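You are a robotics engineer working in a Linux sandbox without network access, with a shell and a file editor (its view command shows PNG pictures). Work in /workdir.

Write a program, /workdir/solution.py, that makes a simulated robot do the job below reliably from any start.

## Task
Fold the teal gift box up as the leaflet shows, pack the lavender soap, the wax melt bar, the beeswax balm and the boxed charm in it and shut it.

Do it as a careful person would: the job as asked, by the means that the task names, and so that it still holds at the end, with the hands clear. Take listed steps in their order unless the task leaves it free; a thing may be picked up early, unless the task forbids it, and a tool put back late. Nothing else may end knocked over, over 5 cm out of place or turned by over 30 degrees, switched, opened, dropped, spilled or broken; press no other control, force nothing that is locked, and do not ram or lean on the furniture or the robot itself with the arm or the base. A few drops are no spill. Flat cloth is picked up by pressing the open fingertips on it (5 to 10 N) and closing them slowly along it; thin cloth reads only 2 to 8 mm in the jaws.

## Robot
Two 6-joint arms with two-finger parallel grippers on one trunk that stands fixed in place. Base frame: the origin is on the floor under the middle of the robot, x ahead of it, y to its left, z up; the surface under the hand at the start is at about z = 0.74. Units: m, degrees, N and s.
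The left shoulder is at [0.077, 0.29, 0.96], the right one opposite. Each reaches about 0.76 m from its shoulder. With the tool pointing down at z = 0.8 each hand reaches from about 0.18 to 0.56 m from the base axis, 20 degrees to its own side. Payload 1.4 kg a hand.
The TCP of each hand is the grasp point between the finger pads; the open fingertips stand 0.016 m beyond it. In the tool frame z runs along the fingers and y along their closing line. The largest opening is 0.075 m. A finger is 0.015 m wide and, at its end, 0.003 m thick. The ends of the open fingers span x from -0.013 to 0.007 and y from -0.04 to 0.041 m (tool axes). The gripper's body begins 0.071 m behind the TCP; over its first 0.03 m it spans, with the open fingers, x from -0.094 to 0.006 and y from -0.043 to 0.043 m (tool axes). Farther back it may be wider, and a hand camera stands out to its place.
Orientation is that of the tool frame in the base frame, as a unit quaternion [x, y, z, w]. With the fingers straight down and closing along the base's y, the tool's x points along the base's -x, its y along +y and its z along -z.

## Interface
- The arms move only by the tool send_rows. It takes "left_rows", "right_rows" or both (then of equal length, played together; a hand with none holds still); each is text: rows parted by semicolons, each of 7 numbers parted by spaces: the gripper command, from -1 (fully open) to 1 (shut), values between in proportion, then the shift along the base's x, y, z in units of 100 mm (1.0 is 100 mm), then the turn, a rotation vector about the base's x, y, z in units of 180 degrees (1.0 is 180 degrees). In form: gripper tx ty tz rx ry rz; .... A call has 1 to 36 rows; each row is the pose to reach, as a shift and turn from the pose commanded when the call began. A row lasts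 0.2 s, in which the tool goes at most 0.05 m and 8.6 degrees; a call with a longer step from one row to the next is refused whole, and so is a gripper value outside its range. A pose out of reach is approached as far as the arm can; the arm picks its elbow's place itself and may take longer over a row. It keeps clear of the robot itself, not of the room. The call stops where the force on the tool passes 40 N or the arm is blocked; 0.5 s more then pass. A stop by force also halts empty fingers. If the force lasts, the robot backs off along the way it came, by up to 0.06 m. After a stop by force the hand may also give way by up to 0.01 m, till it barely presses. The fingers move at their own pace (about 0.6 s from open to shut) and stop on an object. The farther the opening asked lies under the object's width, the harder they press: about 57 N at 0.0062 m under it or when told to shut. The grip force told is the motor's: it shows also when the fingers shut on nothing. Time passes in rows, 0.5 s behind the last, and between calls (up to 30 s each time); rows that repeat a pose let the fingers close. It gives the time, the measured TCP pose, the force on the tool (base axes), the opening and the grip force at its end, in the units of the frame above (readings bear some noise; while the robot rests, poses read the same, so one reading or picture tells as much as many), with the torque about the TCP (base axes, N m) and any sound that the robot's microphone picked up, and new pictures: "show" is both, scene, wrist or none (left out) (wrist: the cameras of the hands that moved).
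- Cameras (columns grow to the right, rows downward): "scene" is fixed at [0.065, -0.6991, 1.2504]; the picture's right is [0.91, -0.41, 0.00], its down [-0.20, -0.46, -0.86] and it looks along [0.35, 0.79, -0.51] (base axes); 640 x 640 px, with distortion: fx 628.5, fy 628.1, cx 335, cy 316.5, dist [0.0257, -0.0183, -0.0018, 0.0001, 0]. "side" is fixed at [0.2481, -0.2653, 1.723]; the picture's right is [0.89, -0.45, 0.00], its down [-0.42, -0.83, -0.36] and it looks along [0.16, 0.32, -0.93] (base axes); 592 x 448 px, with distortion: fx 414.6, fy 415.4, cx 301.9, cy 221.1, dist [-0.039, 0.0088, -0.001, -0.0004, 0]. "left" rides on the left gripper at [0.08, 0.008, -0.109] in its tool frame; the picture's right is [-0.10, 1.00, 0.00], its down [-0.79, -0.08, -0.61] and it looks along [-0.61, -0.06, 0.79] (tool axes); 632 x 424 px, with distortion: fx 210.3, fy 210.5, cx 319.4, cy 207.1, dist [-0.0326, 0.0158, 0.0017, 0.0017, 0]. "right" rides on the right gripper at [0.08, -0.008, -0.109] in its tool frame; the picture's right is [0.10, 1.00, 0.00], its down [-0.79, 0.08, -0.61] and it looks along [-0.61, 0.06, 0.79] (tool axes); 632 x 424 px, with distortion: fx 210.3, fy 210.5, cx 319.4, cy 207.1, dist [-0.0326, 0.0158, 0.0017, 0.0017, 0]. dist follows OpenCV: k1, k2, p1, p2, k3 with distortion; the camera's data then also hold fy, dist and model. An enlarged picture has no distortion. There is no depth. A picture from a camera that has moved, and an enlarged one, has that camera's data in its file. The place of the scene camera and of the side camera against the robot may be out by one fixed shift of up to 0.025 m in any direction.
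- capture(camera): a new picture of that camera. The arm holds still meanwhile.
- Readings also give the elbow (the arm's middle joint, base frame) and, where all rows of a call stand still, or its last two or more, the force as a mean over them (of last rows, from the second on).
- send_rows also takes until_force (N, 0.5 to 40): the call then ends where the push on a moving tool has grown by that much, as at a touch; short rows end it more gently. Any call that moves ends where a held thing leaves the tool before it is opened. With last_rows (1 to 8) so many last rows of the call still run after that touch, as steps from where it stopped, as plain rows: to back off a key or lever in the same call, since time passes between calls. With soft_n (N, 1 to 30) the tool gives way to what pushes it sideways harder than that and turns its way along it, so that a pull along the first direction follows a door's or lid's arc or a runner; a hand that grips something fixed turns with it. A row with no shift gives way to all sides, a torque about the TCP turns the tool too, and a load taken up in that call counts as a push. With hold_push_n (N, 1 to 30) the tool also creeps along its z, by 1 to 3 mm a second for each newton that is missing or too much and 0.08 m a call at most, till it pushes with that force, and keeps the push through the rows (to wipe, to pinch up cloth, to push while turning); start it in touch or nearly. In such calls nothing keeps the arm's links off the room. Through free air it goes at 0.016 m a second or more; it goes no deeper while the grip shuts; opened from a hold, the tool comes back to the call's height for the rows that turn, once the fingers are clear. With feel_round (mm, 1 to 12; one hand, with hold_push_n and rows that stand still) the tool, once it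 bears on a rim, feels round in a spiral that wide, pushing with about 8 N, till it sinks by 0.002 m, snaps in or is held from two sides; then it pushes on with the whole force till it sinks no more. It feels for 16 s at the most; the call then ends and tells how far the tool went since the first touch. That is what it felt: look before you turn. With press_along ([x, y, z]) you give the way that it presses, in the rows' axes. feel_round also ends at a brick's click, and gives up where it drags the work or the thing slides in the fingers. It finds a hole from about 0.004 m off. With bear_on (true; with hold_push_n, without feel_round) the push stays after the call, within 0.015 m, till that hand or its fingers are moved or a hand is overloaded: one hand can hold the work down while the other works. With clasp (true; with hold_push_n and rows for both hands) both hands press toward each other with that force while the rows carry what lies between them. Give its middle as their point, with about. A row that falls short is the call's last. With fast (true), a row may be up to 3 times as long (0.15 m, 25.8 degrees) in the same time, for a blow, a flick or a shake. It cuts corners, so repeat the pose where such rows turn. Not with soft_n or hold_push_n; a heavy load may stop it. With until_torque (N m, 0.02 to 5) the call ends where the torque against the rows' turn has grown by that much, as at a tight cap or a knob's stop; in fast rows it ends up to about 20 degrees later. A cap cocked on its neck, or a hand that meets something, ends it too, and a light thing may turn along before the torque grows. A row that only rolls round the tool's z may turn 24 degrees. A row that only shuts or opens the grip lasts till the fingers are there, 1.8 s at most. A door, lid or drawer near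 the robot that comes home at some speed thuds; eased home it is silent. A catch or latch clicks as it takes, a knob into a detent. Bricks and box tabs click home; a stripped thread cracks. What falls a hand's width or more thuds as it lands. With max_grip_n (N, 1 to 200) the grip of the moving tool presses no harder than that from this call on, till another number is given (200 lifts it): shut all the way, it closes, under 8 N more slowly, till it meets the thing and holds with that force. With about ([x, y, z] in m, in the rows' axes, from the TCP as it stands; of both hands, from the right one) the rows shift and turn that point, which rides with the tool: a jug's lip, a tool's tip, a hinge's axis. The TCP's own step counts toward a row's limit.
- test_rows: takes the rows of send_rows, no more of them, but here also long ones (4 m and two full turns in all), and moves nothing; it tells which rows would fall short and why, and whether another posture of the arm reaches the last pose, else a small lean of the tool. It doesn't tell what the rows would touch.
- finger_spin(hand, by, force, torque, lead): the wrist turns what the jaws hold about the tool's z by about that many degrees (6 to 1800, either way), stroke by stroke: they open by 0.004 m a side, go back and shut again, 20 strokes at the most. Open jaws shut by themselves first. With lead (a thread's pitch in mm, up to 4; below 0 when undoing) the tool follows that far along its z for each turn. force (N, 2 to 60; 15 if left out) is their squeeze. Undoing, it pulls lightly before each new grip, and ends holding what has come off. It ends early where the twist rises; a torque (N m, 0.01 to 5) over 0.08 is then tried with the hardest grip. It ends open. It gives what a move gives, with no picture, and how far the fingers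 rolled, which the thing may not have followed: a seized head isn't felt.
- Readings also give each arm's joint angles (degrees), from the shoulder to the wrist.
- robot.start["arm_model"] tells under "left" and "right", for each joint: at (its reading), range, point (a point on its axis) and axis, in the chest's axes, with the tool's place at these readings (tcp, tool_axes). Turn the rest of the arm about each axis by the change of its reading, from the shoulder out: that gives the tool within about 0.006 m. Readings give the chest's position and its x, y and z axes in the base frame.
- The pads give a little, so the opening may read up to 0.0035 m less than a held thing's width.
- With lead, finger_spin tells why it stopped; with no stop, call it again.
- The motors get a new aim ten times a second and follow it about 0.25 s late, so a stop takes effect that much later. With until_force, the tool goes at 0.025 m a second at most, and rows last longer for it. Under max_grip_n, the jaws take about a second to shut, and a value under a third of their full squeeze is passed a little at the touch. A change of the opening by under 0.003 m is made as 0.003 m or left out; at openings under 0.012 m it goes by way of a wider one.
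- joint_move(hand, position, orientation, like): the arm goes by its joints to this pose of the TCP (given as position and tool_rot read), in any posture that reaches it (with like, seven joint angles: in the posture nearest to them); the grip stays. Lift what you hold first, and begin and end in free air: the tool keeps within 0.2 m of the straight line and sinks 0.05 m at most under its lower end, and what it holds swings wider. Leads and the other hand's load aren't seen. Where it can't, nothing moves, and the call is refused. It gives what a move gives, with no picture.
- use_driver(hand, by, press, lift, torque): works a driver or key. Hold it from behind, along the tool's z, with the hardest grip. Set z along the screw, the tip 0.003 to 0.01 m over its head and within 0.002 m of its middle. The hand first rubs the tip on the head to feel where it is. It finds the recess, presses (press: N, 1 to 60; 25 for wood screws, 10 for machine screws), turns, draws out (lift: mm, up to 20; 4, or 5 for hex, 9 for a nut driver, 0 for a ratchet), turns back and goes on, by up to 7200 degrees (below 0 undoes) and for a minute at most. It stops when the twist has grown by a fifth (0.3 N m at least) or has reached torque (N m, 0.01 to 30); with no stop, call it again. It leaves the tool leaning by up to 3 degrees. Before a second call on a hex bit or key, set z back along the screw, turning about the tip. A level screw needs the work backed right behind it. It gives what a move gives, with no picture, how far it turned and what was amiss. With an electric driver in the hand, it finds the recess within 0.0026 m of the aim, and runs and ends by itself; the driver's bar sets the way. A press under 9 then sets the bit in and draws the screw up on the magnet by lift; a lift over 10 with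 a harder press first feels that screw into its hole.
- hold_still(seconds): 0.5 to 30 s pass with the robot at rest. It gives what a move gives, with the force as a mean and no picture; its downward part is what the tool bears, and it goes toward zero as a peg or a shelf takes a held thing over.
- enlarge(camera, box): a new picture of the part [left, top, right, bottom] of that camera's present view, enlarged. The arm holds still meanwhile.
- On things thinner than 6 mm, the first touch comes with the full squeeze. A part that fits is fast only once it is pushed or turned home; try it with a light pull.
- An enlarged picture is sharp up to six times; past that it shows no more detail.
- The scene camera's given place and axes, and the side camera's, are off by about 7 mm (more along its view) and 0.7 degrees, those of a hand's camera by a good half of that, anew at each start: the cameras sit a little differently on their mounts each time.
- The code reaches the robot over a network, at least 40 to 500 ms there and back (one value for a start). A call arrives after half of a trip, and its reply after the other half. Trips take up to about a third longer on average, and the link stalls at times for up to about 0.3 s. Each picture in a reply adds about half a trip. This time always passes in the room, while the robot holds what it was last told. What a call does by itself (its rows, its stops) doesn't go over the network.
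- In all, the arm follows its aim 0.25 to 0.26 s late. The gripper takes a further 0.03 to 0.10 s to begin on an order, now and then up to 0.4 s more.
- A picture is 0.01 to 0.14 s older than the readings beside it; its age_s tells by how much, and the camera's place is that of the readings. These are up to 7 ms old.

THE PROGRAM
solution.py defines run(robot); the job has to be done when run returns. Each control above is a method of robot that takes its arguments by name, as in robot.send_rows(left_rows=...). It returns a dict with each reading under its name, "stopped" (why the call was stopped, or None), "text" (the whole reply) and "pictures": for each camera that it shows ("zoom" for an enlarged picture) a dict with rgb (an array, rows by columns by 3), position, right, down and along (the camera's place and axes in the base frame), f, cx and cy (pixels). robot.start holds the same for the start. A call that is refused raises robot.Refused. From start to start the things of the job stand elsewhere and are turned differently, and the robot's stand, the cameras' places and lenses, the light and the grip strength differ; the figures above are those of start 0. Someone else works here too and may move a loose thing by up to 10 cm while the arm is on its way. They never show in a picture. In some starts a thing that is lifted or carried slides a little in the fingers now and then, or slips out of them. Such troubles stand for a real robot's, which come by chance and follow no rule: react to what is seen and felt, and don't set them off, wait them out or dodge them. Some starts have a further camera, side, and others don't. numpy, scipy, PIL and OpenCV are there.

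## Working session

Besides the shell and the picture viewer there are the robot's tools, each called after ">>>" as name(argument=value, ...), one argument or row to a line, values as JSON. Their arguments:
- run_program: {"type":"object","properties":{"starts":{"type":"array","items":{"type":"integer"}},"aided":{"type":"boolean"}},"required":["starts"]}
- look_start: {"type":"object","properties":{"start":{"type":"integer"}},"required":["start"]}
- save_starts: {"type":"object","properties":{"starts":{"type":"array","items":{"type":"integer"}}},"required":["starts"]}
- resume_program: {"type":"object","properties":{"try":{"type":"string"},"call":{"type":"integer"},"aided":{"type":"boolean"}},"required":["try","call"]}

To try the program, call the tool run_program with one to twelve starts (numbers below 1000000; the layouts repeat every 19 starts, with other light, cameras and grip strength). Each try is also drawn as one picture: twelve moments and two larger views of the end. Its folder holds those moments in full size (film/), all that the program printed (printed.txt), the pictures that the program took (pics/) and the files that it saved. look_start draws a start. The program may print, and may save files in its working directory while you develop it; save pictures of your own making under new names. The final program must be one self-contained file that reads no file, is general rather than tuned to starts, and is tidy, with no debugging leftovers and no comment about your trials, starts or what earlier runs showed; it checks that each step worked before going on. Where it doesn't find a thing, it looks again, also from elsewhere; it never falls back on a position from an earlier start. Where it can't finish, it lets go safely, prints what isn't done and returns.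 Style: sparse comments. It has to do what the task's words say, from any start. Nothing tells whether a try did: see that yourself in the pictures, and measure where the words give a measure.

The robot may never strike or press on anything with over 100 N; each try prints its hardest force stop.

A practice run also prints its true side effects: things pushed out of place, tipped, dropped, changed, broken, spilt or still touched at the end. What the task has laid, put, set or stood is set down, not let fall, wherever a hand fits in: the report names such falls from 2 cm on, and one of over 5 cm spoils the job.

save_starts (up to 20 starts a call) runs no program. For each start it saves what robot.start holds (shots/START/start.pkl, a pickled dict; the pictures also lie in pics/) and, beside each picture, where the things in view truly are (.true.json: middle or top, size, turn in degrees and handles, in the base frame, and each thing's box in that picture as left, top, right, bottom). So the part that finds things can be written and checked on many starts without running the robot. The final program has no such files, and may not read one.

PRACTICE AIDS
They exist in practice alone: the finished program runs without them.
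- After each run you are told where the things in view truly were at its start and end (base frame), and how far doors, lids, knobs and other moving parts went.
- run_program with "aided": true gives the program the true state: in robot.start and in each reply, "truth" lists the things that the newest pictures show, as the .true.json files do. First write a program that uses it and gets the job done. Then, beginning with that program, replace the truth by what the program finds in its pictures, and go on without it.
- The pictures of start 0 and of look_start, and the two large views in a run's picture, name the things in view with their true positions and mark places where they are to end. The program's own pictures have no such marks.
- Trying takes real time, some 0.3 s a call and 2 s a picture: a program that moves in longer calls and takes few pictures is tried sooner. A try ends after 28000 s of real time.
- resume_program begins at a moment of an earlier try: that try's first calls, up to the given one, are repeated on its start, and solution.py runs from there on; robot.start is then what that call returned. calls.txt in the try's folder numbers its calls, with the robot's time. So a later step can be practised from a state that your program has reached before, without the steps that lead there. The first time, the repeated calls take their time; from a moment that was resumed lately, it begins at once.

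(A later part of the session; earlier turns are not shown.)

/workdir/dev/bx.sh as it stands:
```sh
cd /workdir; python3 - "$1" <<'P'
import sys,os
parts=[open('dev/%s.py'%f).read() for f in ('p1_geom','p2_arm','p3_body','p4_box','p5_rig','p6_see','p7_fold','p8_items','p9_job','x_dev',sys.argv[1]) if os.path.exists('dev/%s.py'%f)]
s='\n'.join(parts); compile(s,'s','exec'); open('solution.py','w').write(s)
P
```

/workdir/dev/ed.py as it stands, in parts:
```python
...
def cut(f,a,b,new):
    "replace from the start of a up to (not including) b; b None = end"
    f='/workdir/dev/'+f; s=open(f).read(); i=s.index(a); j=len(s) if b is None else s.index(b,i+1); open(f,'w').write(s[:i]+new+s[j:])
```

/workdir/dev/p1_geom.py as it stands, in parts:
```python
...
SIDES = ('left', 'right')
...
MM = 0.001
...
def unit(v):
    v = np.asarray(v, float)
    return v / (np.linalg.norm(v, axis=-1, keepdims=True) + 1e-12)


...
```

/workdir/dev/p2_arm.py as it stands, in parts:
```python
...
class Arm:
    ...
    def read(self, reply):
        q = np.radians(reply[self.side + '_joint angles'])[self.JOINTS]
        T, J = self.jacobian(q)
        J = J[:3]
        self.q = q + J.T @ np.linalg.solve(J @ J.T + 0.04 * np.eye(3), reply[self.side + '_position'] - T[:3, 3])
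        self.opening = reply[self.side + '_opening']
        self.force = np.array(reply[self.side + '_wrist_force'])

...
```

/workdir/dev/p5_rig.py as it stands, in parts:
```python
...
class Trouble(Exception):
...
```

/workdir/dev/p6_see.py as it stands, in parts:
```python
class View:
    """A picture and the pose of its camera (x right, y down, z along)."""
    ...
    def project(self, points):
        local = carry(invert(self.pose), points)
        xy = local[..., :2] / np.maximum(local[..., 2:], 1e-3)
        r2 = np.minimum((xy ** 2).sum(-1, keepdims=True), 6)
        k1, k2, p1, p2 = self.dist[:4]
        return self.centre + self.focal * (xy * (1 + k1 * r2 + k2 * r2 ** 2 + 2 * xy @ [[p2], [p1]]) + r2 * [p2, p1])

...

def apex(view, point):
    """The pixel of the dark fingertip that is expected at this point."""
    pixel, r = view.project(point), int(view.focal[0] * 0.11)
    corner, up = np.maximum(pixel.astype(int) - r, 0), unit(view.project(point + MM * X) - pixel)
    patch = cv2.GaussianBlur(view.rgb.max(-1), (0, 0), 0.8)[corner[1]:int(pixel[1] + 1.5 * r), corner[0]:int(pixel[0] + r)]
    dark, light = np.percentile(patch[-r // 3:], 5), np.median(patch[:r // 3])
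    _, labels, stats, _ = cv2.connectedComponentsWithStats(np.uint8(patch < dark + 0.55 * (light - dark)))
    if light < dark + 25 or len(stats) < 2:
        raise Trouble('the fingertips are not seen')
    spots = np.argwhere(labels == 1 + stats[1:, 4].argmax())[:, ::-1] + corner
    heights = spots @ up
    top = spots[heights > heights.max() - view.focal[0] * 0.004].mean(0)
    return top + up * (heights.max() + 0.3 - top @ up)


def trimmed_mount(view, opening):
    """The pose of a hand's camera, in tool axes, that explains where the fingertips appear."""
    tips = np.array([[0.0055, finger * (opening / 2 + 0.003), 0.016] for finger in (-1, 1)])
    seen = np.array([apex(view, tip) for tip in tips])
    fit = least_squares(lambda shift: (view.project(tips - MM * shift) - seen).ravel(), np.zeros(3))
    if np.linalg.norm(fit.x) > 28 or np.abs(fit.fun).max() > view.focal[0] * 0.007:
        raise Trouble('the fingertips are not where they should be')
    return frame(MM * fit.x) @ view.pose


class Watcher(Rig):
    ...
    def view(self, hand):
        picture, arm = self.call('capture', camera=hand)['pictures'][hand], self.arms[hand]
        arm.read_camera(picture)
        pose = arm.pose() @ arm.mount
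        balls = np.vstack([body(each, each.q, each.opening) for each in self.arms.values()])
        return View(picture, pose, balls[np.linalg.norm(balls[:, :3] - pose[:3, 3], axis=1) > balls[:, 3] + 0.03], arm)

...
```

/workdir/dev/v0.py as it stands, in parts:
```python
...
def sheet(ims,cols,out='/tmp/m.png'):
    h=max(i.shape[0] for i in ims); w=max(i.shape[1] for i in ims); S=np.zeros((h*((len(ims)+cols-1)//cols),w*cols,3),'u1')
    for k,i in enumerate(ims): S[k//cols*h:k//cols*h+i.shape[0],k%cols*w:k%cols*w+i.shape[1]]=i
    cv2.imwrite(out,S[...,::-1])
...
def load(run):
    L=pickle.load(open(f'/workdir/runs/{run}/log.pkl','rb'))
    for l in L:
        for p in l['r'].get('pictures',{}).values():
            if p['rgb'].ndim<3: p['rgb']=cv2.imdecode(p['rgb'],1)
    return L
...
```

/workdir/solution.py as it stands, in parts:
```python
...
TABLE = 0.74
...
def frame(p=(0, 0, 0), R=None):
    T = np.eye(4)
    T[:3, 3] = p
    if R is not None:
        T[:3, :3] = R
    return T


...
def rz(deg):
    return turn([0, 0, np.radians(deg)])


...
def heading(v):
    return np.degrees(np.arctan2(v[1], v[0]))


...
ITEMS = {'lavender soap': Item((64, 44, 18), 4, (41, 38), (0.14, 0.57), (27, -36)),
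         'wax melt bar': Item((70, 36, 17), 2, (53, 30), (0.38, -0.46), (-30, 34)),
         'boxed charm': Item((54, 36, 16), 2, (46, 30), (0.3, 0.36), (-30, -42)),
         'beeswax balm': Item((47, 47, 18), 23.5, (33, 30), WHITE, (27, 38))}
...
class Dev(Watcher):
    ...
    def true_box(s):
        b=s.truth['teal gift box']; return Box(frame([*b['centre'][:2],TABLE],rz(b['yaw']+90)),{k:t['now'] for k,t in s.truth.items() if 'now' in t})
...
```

```bash
cd /workdir/dev; cat q.py v0.py lg.py fake.py ed.py v6.py; ls ../runs/067_start1 ../runs/067_start1/pics | head -30
```

```text
exec(open('/workdir/dev/v0.py').read())
import sys
ims=[]
for a in sys.argv[1:]:
    run,c=a.split(':')
    l=next(l for l in load(run) if l['call']==int(c))
    if not l['r'].get('pictures'): print(l['r']['text'][:900])
    for k,p in l['r'].get('pictures',{}).items(): ims.append(p['rgb'])
if ims: sheet(ims,2)
exec(open('/workdir/solution.py').read())
import glob
def draw(view,box,z=1.5):
    im=cv2.resize(view.rgb.astype('u1'),None,fx=z,fy=z); m=expected_marks(view,box)
    if len(m.owner):
        o,f=responses(view,m,2)
        for p,s,r in zip(m.pixel,m.stripe,f.max(1)): cv2.circle(im,tuple(int(v) for v in (p+.5)*z),1,((255,255,0) if s else (255,255,255)) if r>0.3 else (255,0,0),-1)
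    return im
def sheet(ims,cols,out='/tmp/m.png'):
    h=max(i.shape[0] for i in ims); w=max(i.shape[1] for i in ims); S=np.zeros((h*((len(ims)+cols-1)//cols),w*cols,3),'u1')
    for k,i in enumerate(ims): S[k//cols*h:k//cols*h+i.shape[0],k%cols*w:k%cols*w+i.shape[1]]=i
    cv2.imwrite(out,S[...,::-1])
def wrist_views(run,ck):
    g=Dev.resume(None,ck); L=pickle.load(open(f'/workdir/runs/{run}/log.pkl','rb')); op={h:0 for h in SIDES}
    for k,l in enumerate(L):
        for h in SIDES: op[h]=l['r'].get(h+'_opening',op[h])
        for h,pic in l['r'].get('pictures',{}).items():
            if h in SIDES and l['name']=='capture':
                for m in L[k:k+2]: g.take(m['r'])
                bl=np.vstack([body(g.arms[s],l['q'][s],op[s]) for s in SIDES]); pose=l['pose'][h]@l['mount'][h]
                bl=bl[np.linalg.norm(bl[:,:3]-pose[:3,3],axis=1)>bl[:,3]+0.03]
                yield l['call'],h,View(pic,pose,bl),g.true_box(),l
            else: g.take(l['r'])
def load(run):
    L=pickle.load(open(f'/workdir/runs/{run}/log.pkl','rb'))
    for l in L:
        for p in l['r'].get('pictures',{}).values():
            if p['rgb'].ndim<3: p['rgb']=cv2.imdecode(p['rgb'],1)
    return L
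def replay(run):
    L={l['call']:l for l in load(run)}
    for k in pickle.load(open(f'/workdir/runs/{run}/looks.pkl','rb')):
        g=Watcher.__new__(Watcher); g.arms={}; g.clutter={}
        for h,d in k['arms'].items(): g.arms[h]=Arm.__new__(Arm); g.arms[h].__dict__.update(d)
        g.box=Box(*k['box']); g.covariance=k['cov']; r=L[k['call']]['r']; g.call=lambda *a,r=r,**kw:r
        yield k,g,r
def exact_box(T,call):
    P=[];Q=[]; b=T['teal gift box']; ang={n:t['now'] for n,t in T.items() if 'now' in t}
    return Box(frame([*b['centre'][:2],TABLE],rz(b['yaw']+90)),ang)
import pickle,sys,numpy as np
np.set_printoptions(suppress=True,precision=1,linewidth=220)
L=pickle.load(open(f'/workdir/runs/{sys.argv[1]}/log.pkl','rb')); a,b=int(sys.argv[2]),int(sys.argv[3])
for l in L:
    r=l['r']
    if a<=l['call']<=b and 'left_position' in r and l['name'] not in('capture','enlarge'):
        for h in sys.argv[4:]: print(l['call'],r['time'],h[0],l['pose'][h][:3,3]*1000,np.degrees(l['q'][h]).round(0),np.degrees(l['order'][h]-l['q'][h]),r[h+'_wrist_force'],r[h+'_opening'])
# kinematic stand-in for the robot: checks that a program runs through
import pickle,sys,json,glob,os
import numpy as np
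os.chdir('/tmp')
exec(compile(open('/workdir/solution.py').read(),'/workdir/solution.py','exec'))
class Fake:
    t=0
    def reply(s):
        r=dict(stopped=None,time=round(s.t,1),text='')
        for h,a in RIG.arms.items():
            q=np.zeros(7); q[Arm.JOINTS]=np.degrees(a.goal); r.update({h+'_joint angles':q,h+'_position':a.fk(a.goal)[:3,3],h+'_opening':a.width or 0.05,h+'_wrist_force':[0,0,0]})
        return r
    def send_rows(s,**kw):
        for k,v in kw.items():
            if k.endswith('_rows'):
                a=np.array([r.split() for r in v.split(';')],float); d=np.diff(np.vstack([np.zeros(7),a]),axis=0); assert len(a)<=36 and np.linalg.norm(d[:,1:4],axis=1).max()<0.5
        s.t+=0.2*len(a)+0.7; return s.reply()
    def joint_move(s,**kw): return s.reply()
    def hold_still(s,seconds): s.t+=seconds; return s.reply()
Dev.find_box=lambda g:setattr(g,'box',g.true_box())
Dev.trim_cameras=lambda g:0
study=lambda g,f:0
_tw=take_wall
Fake.Refused=KeyError
def look(g,view,unsure=None):
    return 1
Dev.look=look; Dev.view=lambda g,h:type('V',(),{})(); Dev.note=lambda *a,**k:0; Dev.save=Dev.checkpoint=lambda *a:0
Item.seek=lambda s,v,c,span:(0,c); Carry.holds=lambda s,a:True
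def sight(rig,name,view,span):
    t=rig.truth[name]
    if name not in rig.things: rig.things[name]=frame([*t['centre'][:2],TABLE],rz(t['yaw']))
    return True
click_home=lambda g,h,r:g.move({h:[r.clamp(0.03,0.07)]})
_say=Dev.say
Dev.say=lambda g,*w: w[0].startswith(('  ','haul','surv','plunge','squeez')) or _say(g,*w)
for k in sys.argv[2:]:
    st=pickle.load(open(f'/workdir/shots/{k}/start.pkl','rb')); T={}
    for f in glob.glob(f'/workdir/shots/{k}/pics/*.true.json'):
        for t in json.load(open(f))['things']: T[t['name']]=t
    st['truth']=list(T.values()); R=Fake(); R.start=st; RIG=Dev(R); t0=time.time(); print('=====',k)
    run_steps(RIG,0,int(sys.argv[1])); print('time',R.t,RIG.calls,round(time.time()-t0))
def sub(f,a,b,n=1):
    f='/workdir/dev/'+f; s=open(f).read(); assert s.count(a)>=1,(f,a); open(f,'w').write(s.replace(a,b) if n==0 else s.replace(a,b,n))
def cut(f,a,b,new):
    "replace from the start of a up to (not including) b; b None = end"
    f='/workdir/dev/'+f; s=open(f).read(); i=s.index(a); j=len(s) if b is None else s.index(b,i+1); open(f,'w').write(s[:i]+new+s[j:])
exec(open('/workdir/dev/v0.py').read())
import sys
ims=[]
for a in sys.argv[1:]:
  run,c=a.split(':')
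  for k,g,r in replay(run):
    if k['call']==int(c):
        v=g.view(k['hand']); f=Fit(v,g.box,g.covariance,k['unsure'] or {}); s=support(f.view,expected_marks(f.view,f.box))
        T={t['name'].replace('teal gift box ',''):t for t in r.get('truth',[])}
        print(a,s.sum(),len(s),(f.state[:3]*1000),{short(n):(round(x),T.get(n,{}).get('now')) for n,x in f.box.angles.items() if x})
        ims.append(draw(f.view,f.box,1))
sheet(ims,2)
../runs/067_start1:
calls.txt
film
film.png
log.pkl
looks.pkl
out.txt
pics
printed.txt
solution.py

../runs/067_start1/pics:
000_left.json
000_left.png
000_right.json
000_right.png
000_scene.json
000_scene.png
000_side.json
000_side.png
004_zoom.json
004_zoom.png
005_zoom.json
005_zoom.png
008_zoom.json
008_zoom.png
009_zoom.json
009_zoom.png
011_zoom.json
011_zoom.png
```

```bash
cd /workdir; cat > dev/w1.py <<'E'
exec(open('/workdir/dev/v0.py').read())
import sys
ims=[]
for run in sys.argv[1:]:
    L=load(run); Z_=[l for l in L if l['name']=='enlarge'][:6]
    st=pickle.load(open('/workdir/shots/%d/start.pkl'%(int(run.split('start')[1])%19),'rb'))
    for i,h in enumerate(SIDES):
        P=[l['r']['pictures']['zoom'] for l in Z_[i::2]]
        v=View(P[0]|{'rgb':np.max([p['rgb'] for p in P],0)},Z_[0]['mount'][h])
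        op=0.075
        tips = np.array([[0.0055, finger * (op / 2 + 0.003), 0.016] for finger in (-1, 1)])
        im=v.rgb.astype('u1').copy()
        try:
            seen = np.array([apex(v, tip) for tip in tips])
            fit = least_squares(lambda shift: (v.project(tips - MM * shift) - seen).ravel(), np.zeros(3))
            print(run,h,fit.x,fit.fun,v.focal,im.shape)
            for p in seen: cv2.circle(im,tuple(int(x) for x in p),4,(255,0,0),1)
        except Trouble as t: print(run,h,t)
        for p in v.project(tips): cv2.circle(im,tuple(int(x) for x in p),4,(255,255,0),1)
        ims.append(im)
sheet(ims,2)
E
python3 dev/w1.py 067_start1 067_start12 066_start5
```

```text
067_start1 left [  6.19  -1.28 -10.6 ] [ 0.04  0.47 -0.04 -0.46] [691.4 691.4] (421, 632, 3)
067_start1 right [-17.67  -5.1   14.  ] [  2.93 -33.05  -3.05  34.4 ] [691.4 691.4] (421, 632, 3)
067_start12 left [-2.18 -5.11 -0.97] [ 0.04  0.43 -0.04 -0.42] [691.4 691.4] (421, 632, 3)
067_start12 right [-13.39  -7.97   8.38] [  3.85 -43.96  -4.    45.63] [691.4 691.4] (421, 632, 3)
066_start5 left [-0.59  3.65  2.36] [ 0.24  2.77 -0.23 -2.68] [691.4 691.4] (421, 632, 3)
066_start5 right [  3.37  -8.5  -22.42] [ -3.97  45.67   4.09 -47.01] [691.4 691.4] (421, 632, 3)
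```

View /tmp/m.png

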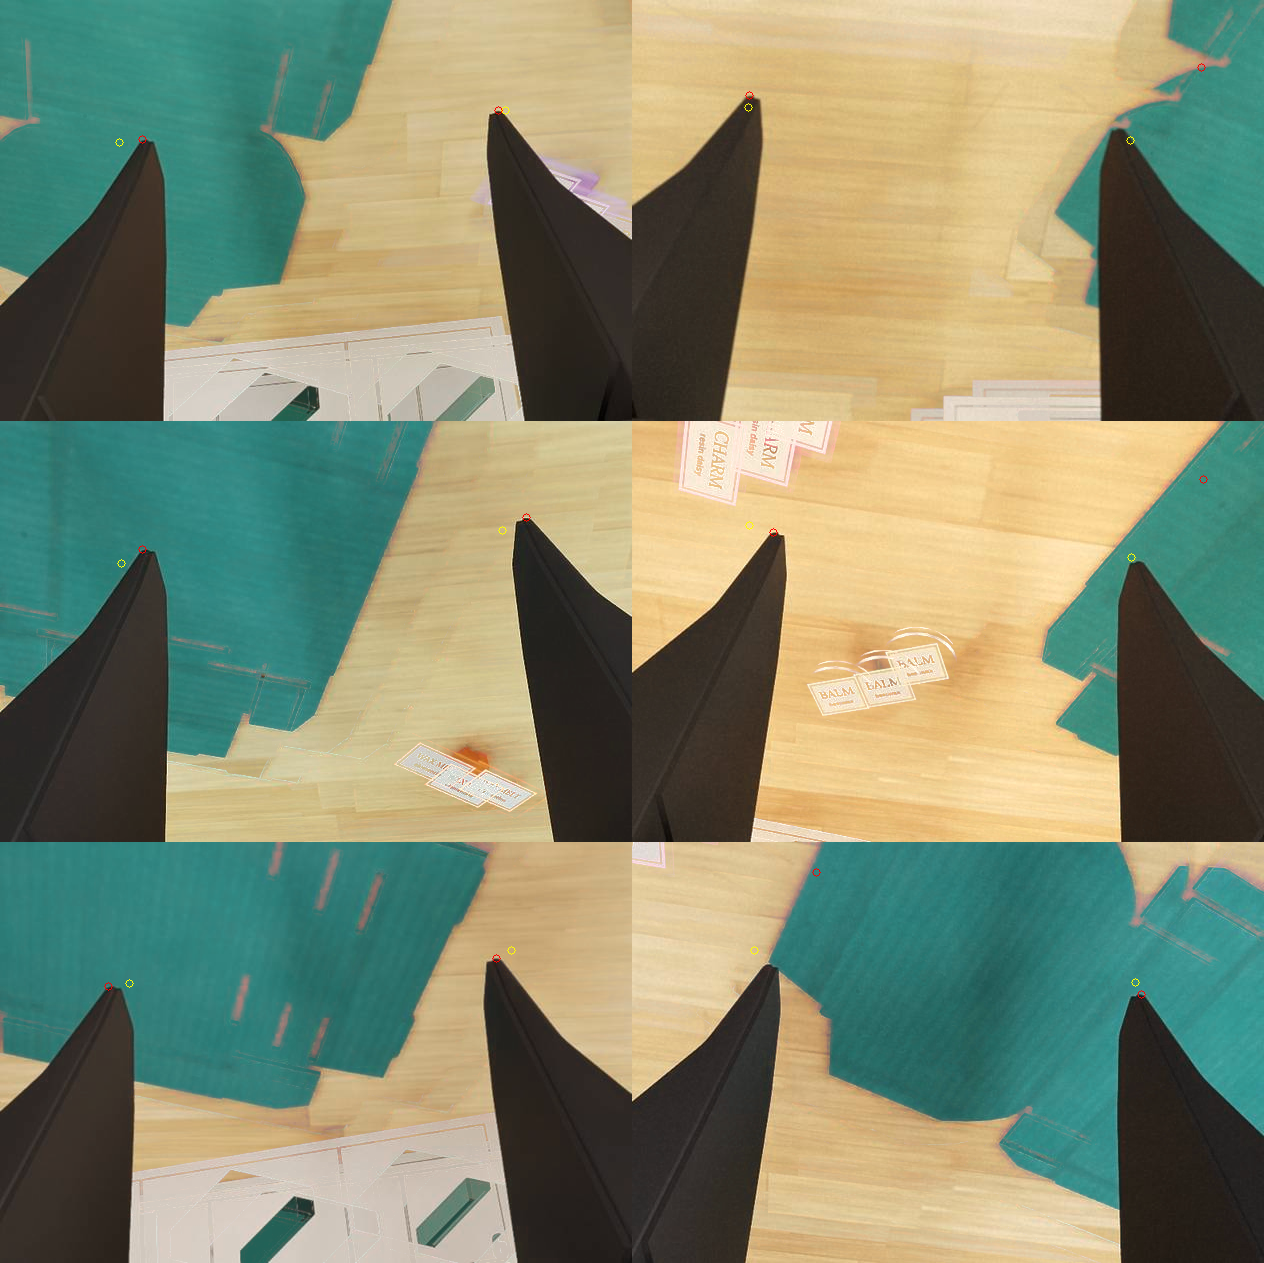

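```bash
cd /workdir; python3 - <<'E'
import sys; sys.path.insert(0,'dev')
from ed import *
cut('p6_see.py','def apex(','def trimmed_mount','''def apex(view, point):
    """The pixel of the dark fingertip that is expected at this point."""
    pixel, r = view.project(point), int(view.focal[0] * 0.11)
    corner, up = np.maximum(pixel.astype(int) - r, 0), unit(view.project(point + MM * X) - pixel)
    rgb = cv2.GaussianBlur(view.rgb, (0, 0), 0.8)[corner[1]:int(pixel[1] + 1.5 * r), corner[0]:int(pixel[0] + r)]
    patch = rgb.max(-1) + np.maximum(rgb[..., 1] - rgb[..., 0], 0)
    dark, light = np.percentile(patch[-r // 3:], 5), np.percentile(patch[:r // 3], 20)
    _, labels, stats, _ = cv2.connectedComponentsWithStats(np.uint8(patch < dark + 0.45 * (light - dark)))
    if light < dark + 25 or len(stats) < 2:
        raise Trouble('the fingertips are not seen')
    spots = np.argwhere(labels == 1 + stats[1:, 4].argmax())[:, ::-1] + corner
    heights = spots @ up
    top = spots[heights > heights.max() - view.focal[0] * 0.004].mean(0)
    return top + up * (heights.max() + 0.3 - top @ up)


''')
E
python3 dev/w1.py $(cd runs; ls -d 066* 067*) > /tmp/old.txt; sh dev/bx.sh e17; python3 dev/w1.py $(cd runs; ls -d 066* 067*) > /tmp/new.txt; paste <(cut -d'[' -f1-2 /tmp/old.txt) <(cut -d'[' -f2-3 /tmp/new.txt) | cut -c1-140
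```

```text
066_start0 left [ 2.94  0.26 -7.71] 	 2.88  0.24 -7.51] [-0.06 -0.72  0.06  0.7 ] 
066_start0 right [-2.07 -0.19  3.51] 	-2.06 -0.17  3.6 ] [-0.12  1.38  0.12 -1.42] 
066_start18 left [ 4.02  3.17 -6.48] 	 4.02  3.05 -6.39] [-0.04 -0.5   0.04  0.48] 
066_start18 right [ 0.14  0.54 -3.57] 	 0.45  0.36 -3.83] [-0.03  0.3   0.03 -0.31] 
066_start2 left [3.64 1.71 2.48] 	3.82 1.77 2.42] [ 0.05  0.6  -0.05 -0.58] 
066_start2 right [ 1.14  2.49 -5.41] 	 1.12  2.47 -5.34] [ 0.   -0.01 -0.    0.01] 
066_start3 left [  6.41   6.11 -12.68] 	  6.4    6.12 -12.57] [ 0.18  2.15 -0.18 -2.08] 
066_start3 right [ 3.87 -2.44 -7.59] 	 3.87 -2.33 -7.58] [ 0.03 -0.39 -0.03  0.4 ] 
066_start5 left [-0.59  3.65  2.36] 	-0.69  3.56  2.69] [ 0.22  2.55 -0.21 -2.47] 
066_start5 right [  3.37  -8.5  -22.42] 	 3.3  -2.35 -0.49] [-0.01  0.08  0.01 -0.08] 
066_start6 left [-3.7   0.18  2.15] 	-3.71  0.1   2.36] [-0.05 -0.64  0.05  0.62] 
066_start6 right [ 5.81  1.12 -0.49] 	 5.94  1.1  -0.64] [-0.03  0.33  0.03 -0.34] 
066_start7 left [-4.14  3.03  2.64] 	-4.01  2.94  2.55] [-0.01 -0.06  0.    0.06] 
066_start7 right [ 9.15 -2.17 -8.83] 	 9.66 -2.27 -9.17] [-0.03  0.38  0.03 -0.39] 
067_start1 left [  6.19  -1.28 -10.6 ] 	  6.3   -1.31 -10.71] [ 0.03  0.39 -0.03 -0.38] 
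067_start1 right [-17.67  -5.1   14.  ] 	-0.16  1.01 -4.77] [ 0.   -0.02 -0.    0.02] 
067_start10 left [ 0.4   2.31 -5.86] 	 0.4   2.33 -5.72] [-0.12 -1.47  0.12  1.43] 
067_start10 right [-2.82 -1.67  1.17] 	-2.75 -1.63  1.22] [ 0.02 -0.19 -0.02  0.2 ] 
067_start11 left [ 1.32 -1.68  2.29] 	 1.45 -1.7   1.9 ] [ 0.15  1.75 -0.14 -1.69] 
067_start11 right [-3.79 -1.67  1.81] 	-3.66 -1.61  1.73] [ 0.01 -0.08 -0.01  0.08] 
067_start12 left [-2.18 -5.11 -0.97] 	-2.14 -5.15 -1.  ] [ 0.05  0.55 -0.05 -0.54] 
067_start12 right [-13.39  -7.97   8.38] 	 3.58 -3.95 -4.29] [ 0.08 -0.98 -0.08  1.01] 
067_start13 left [ 0.96 -3.48  3.06] 	 1.24 -3.49  2.87] [ 0.13  1.54 -0.12 -1.49] 
067_start13 right [ 0.2  -0.42  3.24] 	 0.19 -0.41  3.22] [ 0.01 -0.12 -0.01  0.13] 
067_start14 left [ 0.99 -0.48 -3.32] 	 1.02 -0.61 -3.28] [-0.05 -0.63  0.05  0.61] 
067_start14 right [-5.02  4.79  6.27] 	-5.04  4.79  6.46] [ 0.09 -0.99 -0.09  1.02] 
067_start17 left [ 6.78  0.34 -2.31] 	 6.79  0.31 -2.24] [-0.05 -0.64  0.05  0.62] 
067_start17 right [ 1.99 -0.02  1.  ] 	2.02 0.06 1.03] [-0.01  0.14  0.01 -0.14] 
067_start4 left [ 3.8   0.23 -4.09] 	 3.7   0.21 -3.63] [-0.05 -0.54  0.04  0.52] 
067_start4 right [12.39  0.83 -9.68] 	12.27  0.86 -9.38] [-0.08  0.95  0.08 -0.98] 
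067_start5 left [-0.75  3.57  2.54] 	-0.65  3.63  2.6 ] [ 0.21  2.45 -0.2  -2.37] 
067_start5 right [ 3.06 -2.28 -0.22] 	 3.42 -2.38 -0.52] [ 0.02 -0.27 -0.02  0.28] 
067_start7 left [-4.07  3.12  2.55] 	-4.09  2.99  2.62] [ 0.    0.04 -0.   -0.04] 
067_start7 right [ 9.54 -2.18 -9.04] 	 9.68 -2.25 -9.13] [-0.04  0.51  0.04 -0.53] 
067_start8 left [ 0.62 -0.34  3.72] 	 0.43 -0.36  4.08] [-0.09 -1.07  0.09  1.03] 
067_start8 right [-0.64  0.1  -0.22] 	-0.65  0.1  -0.13] [-0.    0.06  0.01 -0.06] 
067_start9 left [ 3.39  1.62 -0.53] 	 3.78  1.73 -0.97] [ 0.05  0.63 -0.05 -0.61] 
067_start9 right [0.23 1.46 0.6 ] 	0.31 1.46 0.62] [-0.12  1.42  0.12 -1.47] 
```

```bash
cd /workdir; sed -i 's/view.focal\[0\] \* 0.007:/view.focal[0] * 0.012:/' dev/p6_see.py; grep -n -A22 "checkpoint clear_table" runs/067_start5/out.txt | cut -c1-170; echo; grep -A12 "checkpoint clear_table" runs/067_start10/out.txt | cut -c1-170; python3 dev/lg.py 067_start10 90 96 right;  python3 dev/lg.py 067_start10 122 127 right; echo; grep -h -A5 " slide " runs/06[67]*/out.txt | grep -E "slide|missed" | cut -c1-150 | head -60
```

```text
32:checkpoint clear_table call 82 t 140.3
33-82 slide left 0.96 [0.06 0.   0.  ] [-0.05 -0.14  0.    0.    0.    0.  ]
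34-84  look l 152/155 [1 6 0] 
35-90  look l 156/158 [-3  6  0] 
36-90   missed by [-19.07 -48.69   0.     0.     0.    -2.82]
37-90 slide right 1.0 [0.06 0.   0.  ] [-0.02 -0.05  0.    0.    0.    0.  ]
38-93  look r 206/222 [-1  6  0] 
39-99  look r 192/211 [2 3 0] 
40-99   missed by [-14.86 -26.34   0.     0.     0.     0.06]
41-99 slide left 0.89 [-0.15  0.1   0.  ] [-0.1  -0.    0.    0.    0.    0.61]
42-101  look l 103/104 [1 7 0] 
43-107  look l 92/92 [2 8 0] 
44-107   missed by [6.63 4.57 0.   0.   0.   4.74]
45-107 slide right 1.0 [0.06 0.   0.  ] [ 0.06 -0.02  0.    0.    0.    0.  ]
46-109  look r 189/203 [-1  5  0] 
47-115  look r 178/188 [ 1  4 -1] 
48-115   missed by [26.76 -6.62  0.    0.    0.   -0.39]
49-Mishap: no hand can turn the blank
50-116 mishap [0.347, 0.003, 0.742] -166.0 0 
51-134  look l 242/244 [ 3  6 -1] lse=-0 lfer=1/0 lber=-1 rse=0 rfer=0 rber=-0/0
52-134  look l 304/321 [ 3  6 -1] lse=-1 lfer=1/0 lber=0 rse=-0 rfer=0 rber=-0/0
53-134  look r 244/245 [4 7 0] lse=-0 lfer=-1/0 lber=-0 rse=1 rfer=0 rber=-0/0
54-134  look r 288/292 [ 4  6 -1] lse=-0 lfer=-1/0 lber=-0 rse=1 rfer=-1 rber=-1/0

checkpoint clear_table call 89 t 141.6
89 slide right 0.91 [ 0.21 -0.14  0.  ] [0.01 0.04 0.   0.   0.   0.61]
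91  look r 103/104 [2 1 0] 
! 95 stopped in row 4 (right hand): the force on the tool passed its limit at 40 N (the reading 
Mishap: stopped in row 4 (right hand): the force on the tool passed its limit at 40 N (the readings are from after the stop); the commanded pose is now the measured one
96 mishap [0.395, -0.013, 0.741] -127.0 0 
114  look l 271/273 [5 0 0] lse=1/0 lfer=0/-0 lber=-1 rse=2/0 rfer=0 rber=-0/0
114  look l 314/317 [3 0 0] lse=0/0 lfer=0/-0 lber=0 rse=0/0 rfer=0 rber=-1/0
114  look r 275/278 [5 1 1] lse=-0/0 lfer=-0/-0 lber=-1 rse=-0/0 rfer=0 rber=0/0
114  look r 324/329 [4 0 0] lse=0/0 lfer=-0/-0 lber=-0 rse=-0/0 rfer=0 rber=0/0
116  look l 234/236 [3 0 0] lse=0/0 lfer=-0/-0 lber=-0 rse=2/0 rfer=0/-0 rber=-0/0
119  look r 264/274 [3 1 0] lse=0/0 lfer=-0/-0 lber=-0 rse=-1/0 rfer=0/-0 rber=0/0
120  look l 272/274  
90 146.5 r [ 473.1 -248.3  800.3] [ -0.  27. 125.   1.  86.  86.] [ 0.2  0.6 -0.5 -1.   0.5  0.6] [-3.4, -0.8, 1.2] 0.0
92 148.2 r [ 469.4 -248.1  758.2] [  0.  34. 126.  -7.  87.  86.] [ 0.2  0.7  0.4 -1.2  0.4 -0.2] [1.9, 0.0, 0.2] 0.0
93 149.4 r [ 475.8 -249.4  763.3] [ -0.  34. 126.  -9.  87.  86.] [-0.1 -1.  -0.9 -0.2 -0.5 -0.6] [0.1, 0.9, -1.1] 0.0
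94 150.7 r [ 475.8 -248.9  763.4] [ -0.  34. 126.  -8.  87.  85.] [-0.2 -1.2 -1.2  1.2 -0.5 -0.6] [0.6, 0.8, -2.1] 0.0
95 152.1 r [ 470.8 -249.3  755.5] [ -0.  35. 126.  -8.  86.  85.] [ 16.3  25.3 -50.1  24.9   8.6  14.6] [-2.1, -0.7, 5.2] 0.0
123 215.0 r [ 467.6 -250.8  760. ] [ -1.  34. 127.  -6.  86.  85.] [-0.2  1.3  0.  -1.7 -0.4 -0.6] [0.5, 0.6, 1.9] 0.0
124 216.3 r [ 472.9 -251.1  759.4] [ -1.  34. 126.  -8.  86.  85.] [-0.2  0.8 -0.9 -0.8  0.5 -0.4] [-2.2, 0.6, 0.9] 0.0
125 217.6 r [ 475.  -251.6  762.5] [ -1.  34. 126.  -8.  86.  85.] [-0.2 -1.  -1.2  0.9  0.6  0.7] [0.6, -0.1, -1.3] 0.0
126 220.0 r [ 473.4 -249.   756.2] [  2.  36. 117.   8.  91.  86.] [ 14.2  24.7 -42.    9.2   3.7  13.3] [0.0, -1.4, 5.5] 0.0

89 slide left 1.0 [0.06 0.   0.  ] [ 0.06 -0.    0.    0.    0.    0.  ]
97   missed by [23.22 -3.24  0.    0.    0.    0.09]
70 slide right 1.0 [0.06 0.   0.  ] [0.02 0.12 0.   0.   0.   0.  ]
78   missed by [ 4.35 25.65  0.    0.    0.   -1.6 ]
103 slide left 1.0 [0.06 0.   0.  ] [0.02 0.05 0.   0.   0.   0.  ]
111   missed by [ 2.95 18.56  0.    0.    0.   -0.63]
154 slide left 1.0 [0.06 0.   0.  ] [-0.1  -0.18  0.    0.    0.    0.  ]
161   missed by [-46.49 -70.12   0.     0.     0.     1.42]
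161 slide left 1.0 [0.06 0.   0.  ] [-0.05 -0.07  0.    0.    0.    0.  ]
169   missed by [-21.43 -29.73   0.     0.     0.    -0.5 ]
72 slide left 1.0 [0.06 0.   0.  ] [-0.08 -0.13  0.    0.    0.    0.  ]
80   missed by [-36.03 -54.18   0.     0.     0.     0.16]
80 slide left 1.0 [0.06 0.   0.  ] [-0.04 -0.05  0.    0.    0.    0.  ]
107 slide left 1.0 [0.06 0.   0.  ] [-0.04 -0.06  0.    0.    0.    0.  ]
115   missed by [-15.44 -21.12   0.     0.     0.     0.44]
89 slide right 0.91 [ 0.21 -0.14  0.  ] [0.01 0.04 0.   0.   0.   0.61]
120 slide right 0.91 [ 0.21 -0.14  0.  ] [0.01 0.04 0.   0.   0.   0.61]
150 slide right 0.91 [ 0.21 -0.14  0.  ] [0.01 0.04 0.   0.   0.   0.61]
180 slide right 0.91 [ 0.21 -0.14  0.  ] [0.01 0.04 0.   0.   0.   0.61]
210 slide right 0.91 [ 0.21 -0.14  0.  ] [0.01 0.04 0.   0.   0.   0.61]
240 slide right 0.91 [ 0.21 -0.14  0.  ] [0.01 0.04 0.   0.   0.   0.61]
270 slide right 0.91 [ 0.21 -0.14  0.  ] [0.01 0.04 0.   0.   0.   0.61]
299 slide right 0.91 [ 0.21 -0.14  0.  ] [0.01 0.04 0.   0.   0.   0.61]
89 slide left 1.0 [0.06 0.   0.  ] [0.06 0.01 0.   0.   0.   0.  ]
97   missed by [24.94  4.28  0.    0.    0.   -0.22]
123 slide left 1.0 [0.06 0.   0.  ] [0.02 0.08 0.   0.   0.   0.  ]
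131   missed by [ 1.58 26.59  0.    0.    0.    0.55]
72 slide right 1.0 [0.06 0.   0.  ] [-0.01  0.1   0.    0.    0.    0.  ]
80   missed by [-3.18 27.35  0.    0.    0.   -0.86]
86 slide left 1.0 [0.06 0.   0.  ] [-0.1  -0.15  0.    0.    0.    0.  ]
94   missed by [-30.64 -39.77   0.     0.     0.     0.86]
94 slide left 1.0 [0.06 0.   0.  ] [-0.03 -0.04  0.    0.    0.    0.  ]
102   missed by [-13.45 -17.03   0.     0.     0.     0.24]
82 slide left 0.96 [0.06 0.   0.  ] [-0.05 -0.14  0.    0.    0.    0.  ]
90   missed by [-19.07 -48.69   0.     0.     0.    -2.82]
90 slide right 1.0 [0.06 0.   0.  ] [-0.02 -0.05  0.    0.    0.    0.  ]
99   missed by [-14.86 -26.34   0.     0.     0.     0.06]
99 slide left 0.89 [-0.15  0.1   0.  ] [-0.1  -0.    0.    0.    0.    0.61]
107   missed by [6.63 4.57 0.   0.   0.   4.74]
107 slide right 1.0 [0.06 0.   0.  ] [ 0.06 -0.02  0.    0.    0.    0.  ]
115   missed by [26.76 -6.62  0.    0.    0.   -0.39]
91 slide left 1.0 [0.06 0.   0.  ] [-0.08 -0.13  0.    0.    0.    0.  ]
98   missed by [-34.94 -52.48   0.     0.     0.     0.54]
98 slide left 1.0 [0.06 0.   0.  ] [-0.03 -0.05  0.    0.    0.    0.  ]
106   missed by [-15.22 -24.14   0.     0.     0.     0.35]
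89 slide left 1.0 [0.06 0.   0.  ] [-0.06 -0.06  0.    0.    0.    0.  ]
97   missed by [-22.88 -23.98   0.     0.     0.     0.7 ]
70 slide left 1.0 [0.06 0.   0.  ] [-0.07 -0.06  0.    0.    0.    0.  ]
78   missed by [-36.36 -29.34   0.     0.     0.    -0.11]
78 slide left 1.0 [0.06 0.   0.  ] [-0.04 -0.03  0.    0.    0.    0.  ]
86   missed by [-20.32 -16.38   0.     0.     0.    -0.25]
```

```bash
cd /workdir; python3 - <<'E'
import cv2,numpy as np,glob
ims=[]
for r in ('067_start5','067_start10','067_start13'):
    f=glob.glob(f'runs/{r}/pics/000_side.png') or glob.glob(f'runs/{r}/pics/000_scene.png'); ims.append(cv2.resize(cv2.imread(f[0]),(592,448)))
    ims.append(cv2.resize(cv2.imread(f'runs/{r}/pics/000_scene.png'),(448,448)))
cv2.imwrite('/tmp/m.png',np.vstack([np.hstack(ims[k:k+2]) for k in (0,2,4)]))
E
```

```text
(no output)
```

View /tmp/m.png

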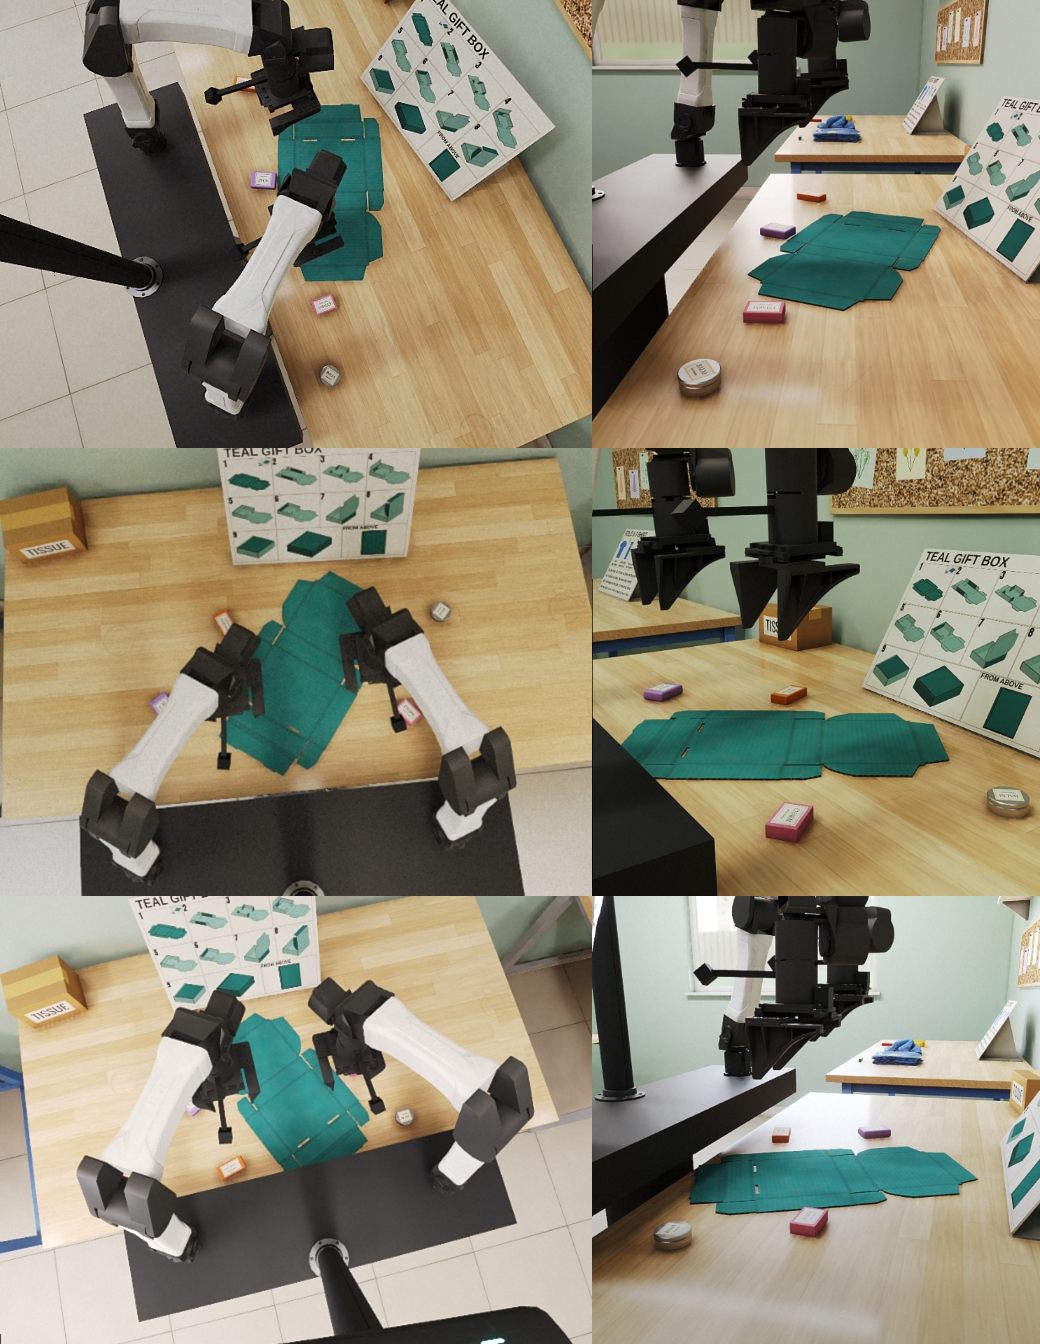

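```bash
cd /workdir; cat dev/old_twist.py | head -60; grep -l "twist\|Twist" runs/*/solution.py | head -20; sed -n 1,40p runs/067_start13/out.txt | cut -c1-260
```

```text
class Twist:
    """An ear, taken from above, turns with the wrist."""
    OPENING = 0.03

    def __init__(self, box, name, end, finger, lean):
        panel = PANELS[name]
        self.box, self.name, self.end, self.finger, self.lean = box, name, end, finger, lean
        self.place = panel.crease + 0.033 * panel.out + 0.026 * PANELS[panel.parent].out
        self.cost = np.linalg.norm(lean) / 150

    def aim(self, angle, opening=0.0, up=0.0, upright=0.0):
        wall = PANELS[self.name].parent
        angles = {self.name: angle, wall: ramp(upright, [0, 1], [self.box.angles[wall], 87])}
        return tool_at(frame(up * Z) @ astride(self.box.bent(angles).frames(), self.name, self.place, self.finger,
                                               self.lean), opening)

    def keys(self):
        start = self.box.angles[self.name]
        return [self.aim(start, self.OPENING, 0.045), self.aim(start, self.OPENING),
                self.aim((start + self.end) / 2, upright=1), self.aim(self.end, upright=1),
                self.aim(SET * self.end, self.OPENING, 0.045)]


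def plan_twist(rig, box, name, top):
    obstacles, spot = rig.obstacles(box), carry(box.pose, PANELS[name].crease)
    plans = []
    for end in [top, *np.arange(top - 25, box.angles[name] / SET + 25, -10)]:
        for hand, finger, lean in itertools.product(SIDES, (-1, 1), (0, -10, 12, 24)):
            twist = Twist(box, name, end, finger, lean * toward_shoulder(rig, hand, spot))
            twist.cost += (0.3 + (top - end) / 400) * (end < top)
            plans.append(rated(rig, hand, twist, obstacles))
    return best(plans, 'fold the ' + name)


def turn_in(rig, hand, twist, seconds):
    start, end, wide = twist.box.angles[twist.name], twist.end, twist.OPENING
    rig.travel(hand, twist.aim(start, wide, 0.045))
    rig.move({hand: [twist.aim(start, wide)]}, step=0.02)
    rig.grip(hand, 0.0, 12)
    rig.note('grip', rig.arms[hand].opening)
    rig.move({hand: [twist.aim(a, upright=ramp(a, [start, end], [0.3, 1])) for a in np.linspace(start, end, 9)]})
    rig.call('hold_still', seconds=seconds)
    rig.note('top')
    rig.move({hand: [twist.aim(a, upright=1) for a in np.linspace(end, SET * end + 8, 5)[1:]]})
    rig.grip(hand, wide)
    rig.move({hand: [twist.aim(SET * end, wide), twist.aim(SET * end, wide, 0.045)]}, step=0.02)


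14  look l 226/229 [-2 -7  0] 
15  look r 223/224 [ 1 -2  1] 
18  look l 160/171 [ 1 -3  0] 
20  look l 139/152 [ 0 -3  0] 
22  look l 203/212 [-1 -3  0] 
24  look l 172/173 [ 0 -3  0] 
25 surveyed left 4 [ 1.05 -3.47  2.91] [ 7.88 -0.82  1.3 ]
27  look r 218/220 [-1 -2  0] 
29  look r 145/153 [-1 -2  0] 
31  look r 192/207 [-1 -2  0] 
33  look r 167/169 [-1 -2  0] 
34 surveyed right 4 [ 0.29 -0.43  3.09] [ 1.83 -4.82  3.86]
checkpoint survey call 34 t 60.6
36   sight lavender soap 0.91 [-7.  0.  0.]
36   sight boxed charm 0.81 [-9.  3.  0.]
36   sight beeswax balm 0.44 [-35. 469.  86.]
36   sight wax melt bar 0.81 [-7.  1.  0.]
38   sight beeswax balm 0.79 [-3. -5. 86.]
38 shift lavender soap left Carry 0.98 [0.33 0.33 0.74]
40   sight lavender soap 0.9 [-2.  0.  0.]
45   gripped 0.0439
48   held 0.82 [ 4.    0.5  -0.03  0.    0.    0.  ]
55   sight lavender soap 0.9 [-3.  4.  0.]
55 shift wax melt bar left Draw -0.3 [0.21 0.25 0.74]
! 56  ["left hand out of reach, approached as far as the arm can: row 11 (row 11: the arm would meet the robot's body; short by 0.003 m and 1.0 degrees)"]
Mishap: a hand fell short
57 mishap [0.313, -0.028, 0.741] -66.0 0 
73  look l 218/220 [ 2 -2  0] 
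73  look l 293/297 [ 1 -1  1] 
73  look r 218/219 [ 2 -1  1] 
73  look r 253/264 [ 1 -2  1] 
75  look l 245/253 [ 1 -2  1] 
78  look r 198/200 [ 1 -2  1] 
79  look l 218/220  
79  look l 293/297  
79  look r 217/219  
79  look r 253/264  
79  look l 245/253  
79  look r 199/201  
79 studied 6 
```

```bash
cd /workdir; cat > dev/w2.py <<'E'
exec(open('/workdir/solution.py').read())
import glob,json
def world(k):
    st=pickle.load(open(f'/workdir/shots/{k}/start.pkl','rb')); T={}
    for f in glob.glob(f'/workdir/shots/{k}/pics/*.true.json'):
        for t in json.load(open(f))['things']: T[t['name']]=t
    st['truth']=list(T.values()); R=type('Fake',(),{})(); R.start=st; g=Dev(R); g.box=g.true_box()
    g.things={n:frame([*g.truth[n]['centre'][:2],TABLE],rz(g.truth[n]['yaw'])) for n in ITEMS if n in g.truth}
    return g
E
cat > /tmp/a.py <<'E'
exec(open('/workdir/dev/w2.py').read())
for k in range(19):
    g=world(k); print(k,' | '.join('%s %.3f %.3f %4.0f'%(n.split()[-1][:4],*p[:2,3],heading(p[:3,0])) for n,p in g.things.items()))
print(np.degrees(g.arms['left'].limits))
E
python3 /tmp/a.py
```

```text
0 soap 0.261 0.251 -127 | bar 0.441 0.378 -127 | char 0.341 -0.312  166 | balm 0.372 -0.203  160
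1 soap 0.514 0.290   64 | bar 0.379 0.326 -154 | char 0.303 -0.178  -28 | balm 0.261 -0.265  -57
2 soap 0.286 0.209  164 | bar 0.603 0.116  -96 | char 0.622 -0.157  121 | balm 0.430 -0.444 -173
3 soap 0.413 0.386    7 | bar 0.531 0.382 -126 | char 0.396 -0.087  -54 | balm 0.708 0.029   81
4 soap 0.374 0.319  -54 | bar 0.449 0.444    8 | char 0.439 -0.072   48 | balm 0.573 -0.120 -119
5 soap 0.278 0.155  156 | bar 0.326 0.434  -28 | char 0.308 -0.193  180 | balm 0.262 -0.348  -55
6 soap 0.340 0.211  -44 | bar 0.445 0.230   -3 | char 0.567 -0.224  -34 | balm 0.358 -0.214  -13
7 soap 0.707 0.303   79 | bar 0.430 0.363   57 | char 0.402 -0.069  -81 | balm 0.419 -0.232  100
8 soap 0.514 0.230    2 | bar 0.505 0.354   85 | char 0.564 -0.248  -47 | balm 0.339 -0.151 -134
9 soap 0.360 0.277  -22 | bar 0.355 0.432 -111 | char 0.474 -0.262   74 | balm 0.566 -0.187  -43
10 soap 0.383 0.273 -148 | bar 0.566 0.121   25 | char 0.321 -0.274 -143 | balm 0.548 -0.384  138
11 soap 0.537 0.291   97 | bar 0.450 0.259   10 | char 0.400 -0.397  -47 | balm 0.235 -0.243   24
12 soap 0.318 0.307    5 | bar 0.650 0.221   50 | char 0.385 -0.249   -9 | balm 0.530 -0.179  113
13 soap 0.403 0.256 -150 | bar 0.209 0.185  -75 | char 0.389 -0.203   86 | balm 0.231 -0.285   94
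14 soap 0.350 0.122   35 | bar 0.276 0.219  133 | char 0.376 -0.304  -64 | balm 0.405 -0.414  173
15 soap 0.335 0.296   76 | bar 0.584 0.235  -92 | char 0.344 -0.280  -56 | balm 0.302 -0.153   -6
16 soap 0.328 0.288  -68 | bar 0.422 0.271    2 | char 0.282 -0.126  -81 | balm 0.467 -0.134   49
17 soap 0.408 0.215  133 | bar 0.526 0.164 -101 | char 0.496 -0.374  131 | balm 0.377 -0.405   98
18 soap 0.336 0.120   60 | bar 0.526 0.078  -99 | char 0.493 -0.354   60 | balm 0.238 -0.351 -151
[[-148.  173.]
 [ -88.  118.]
 [   2.  175.]
 [ -88.   88.]
 [   2.  178.]
 [-118.  118.]]
```

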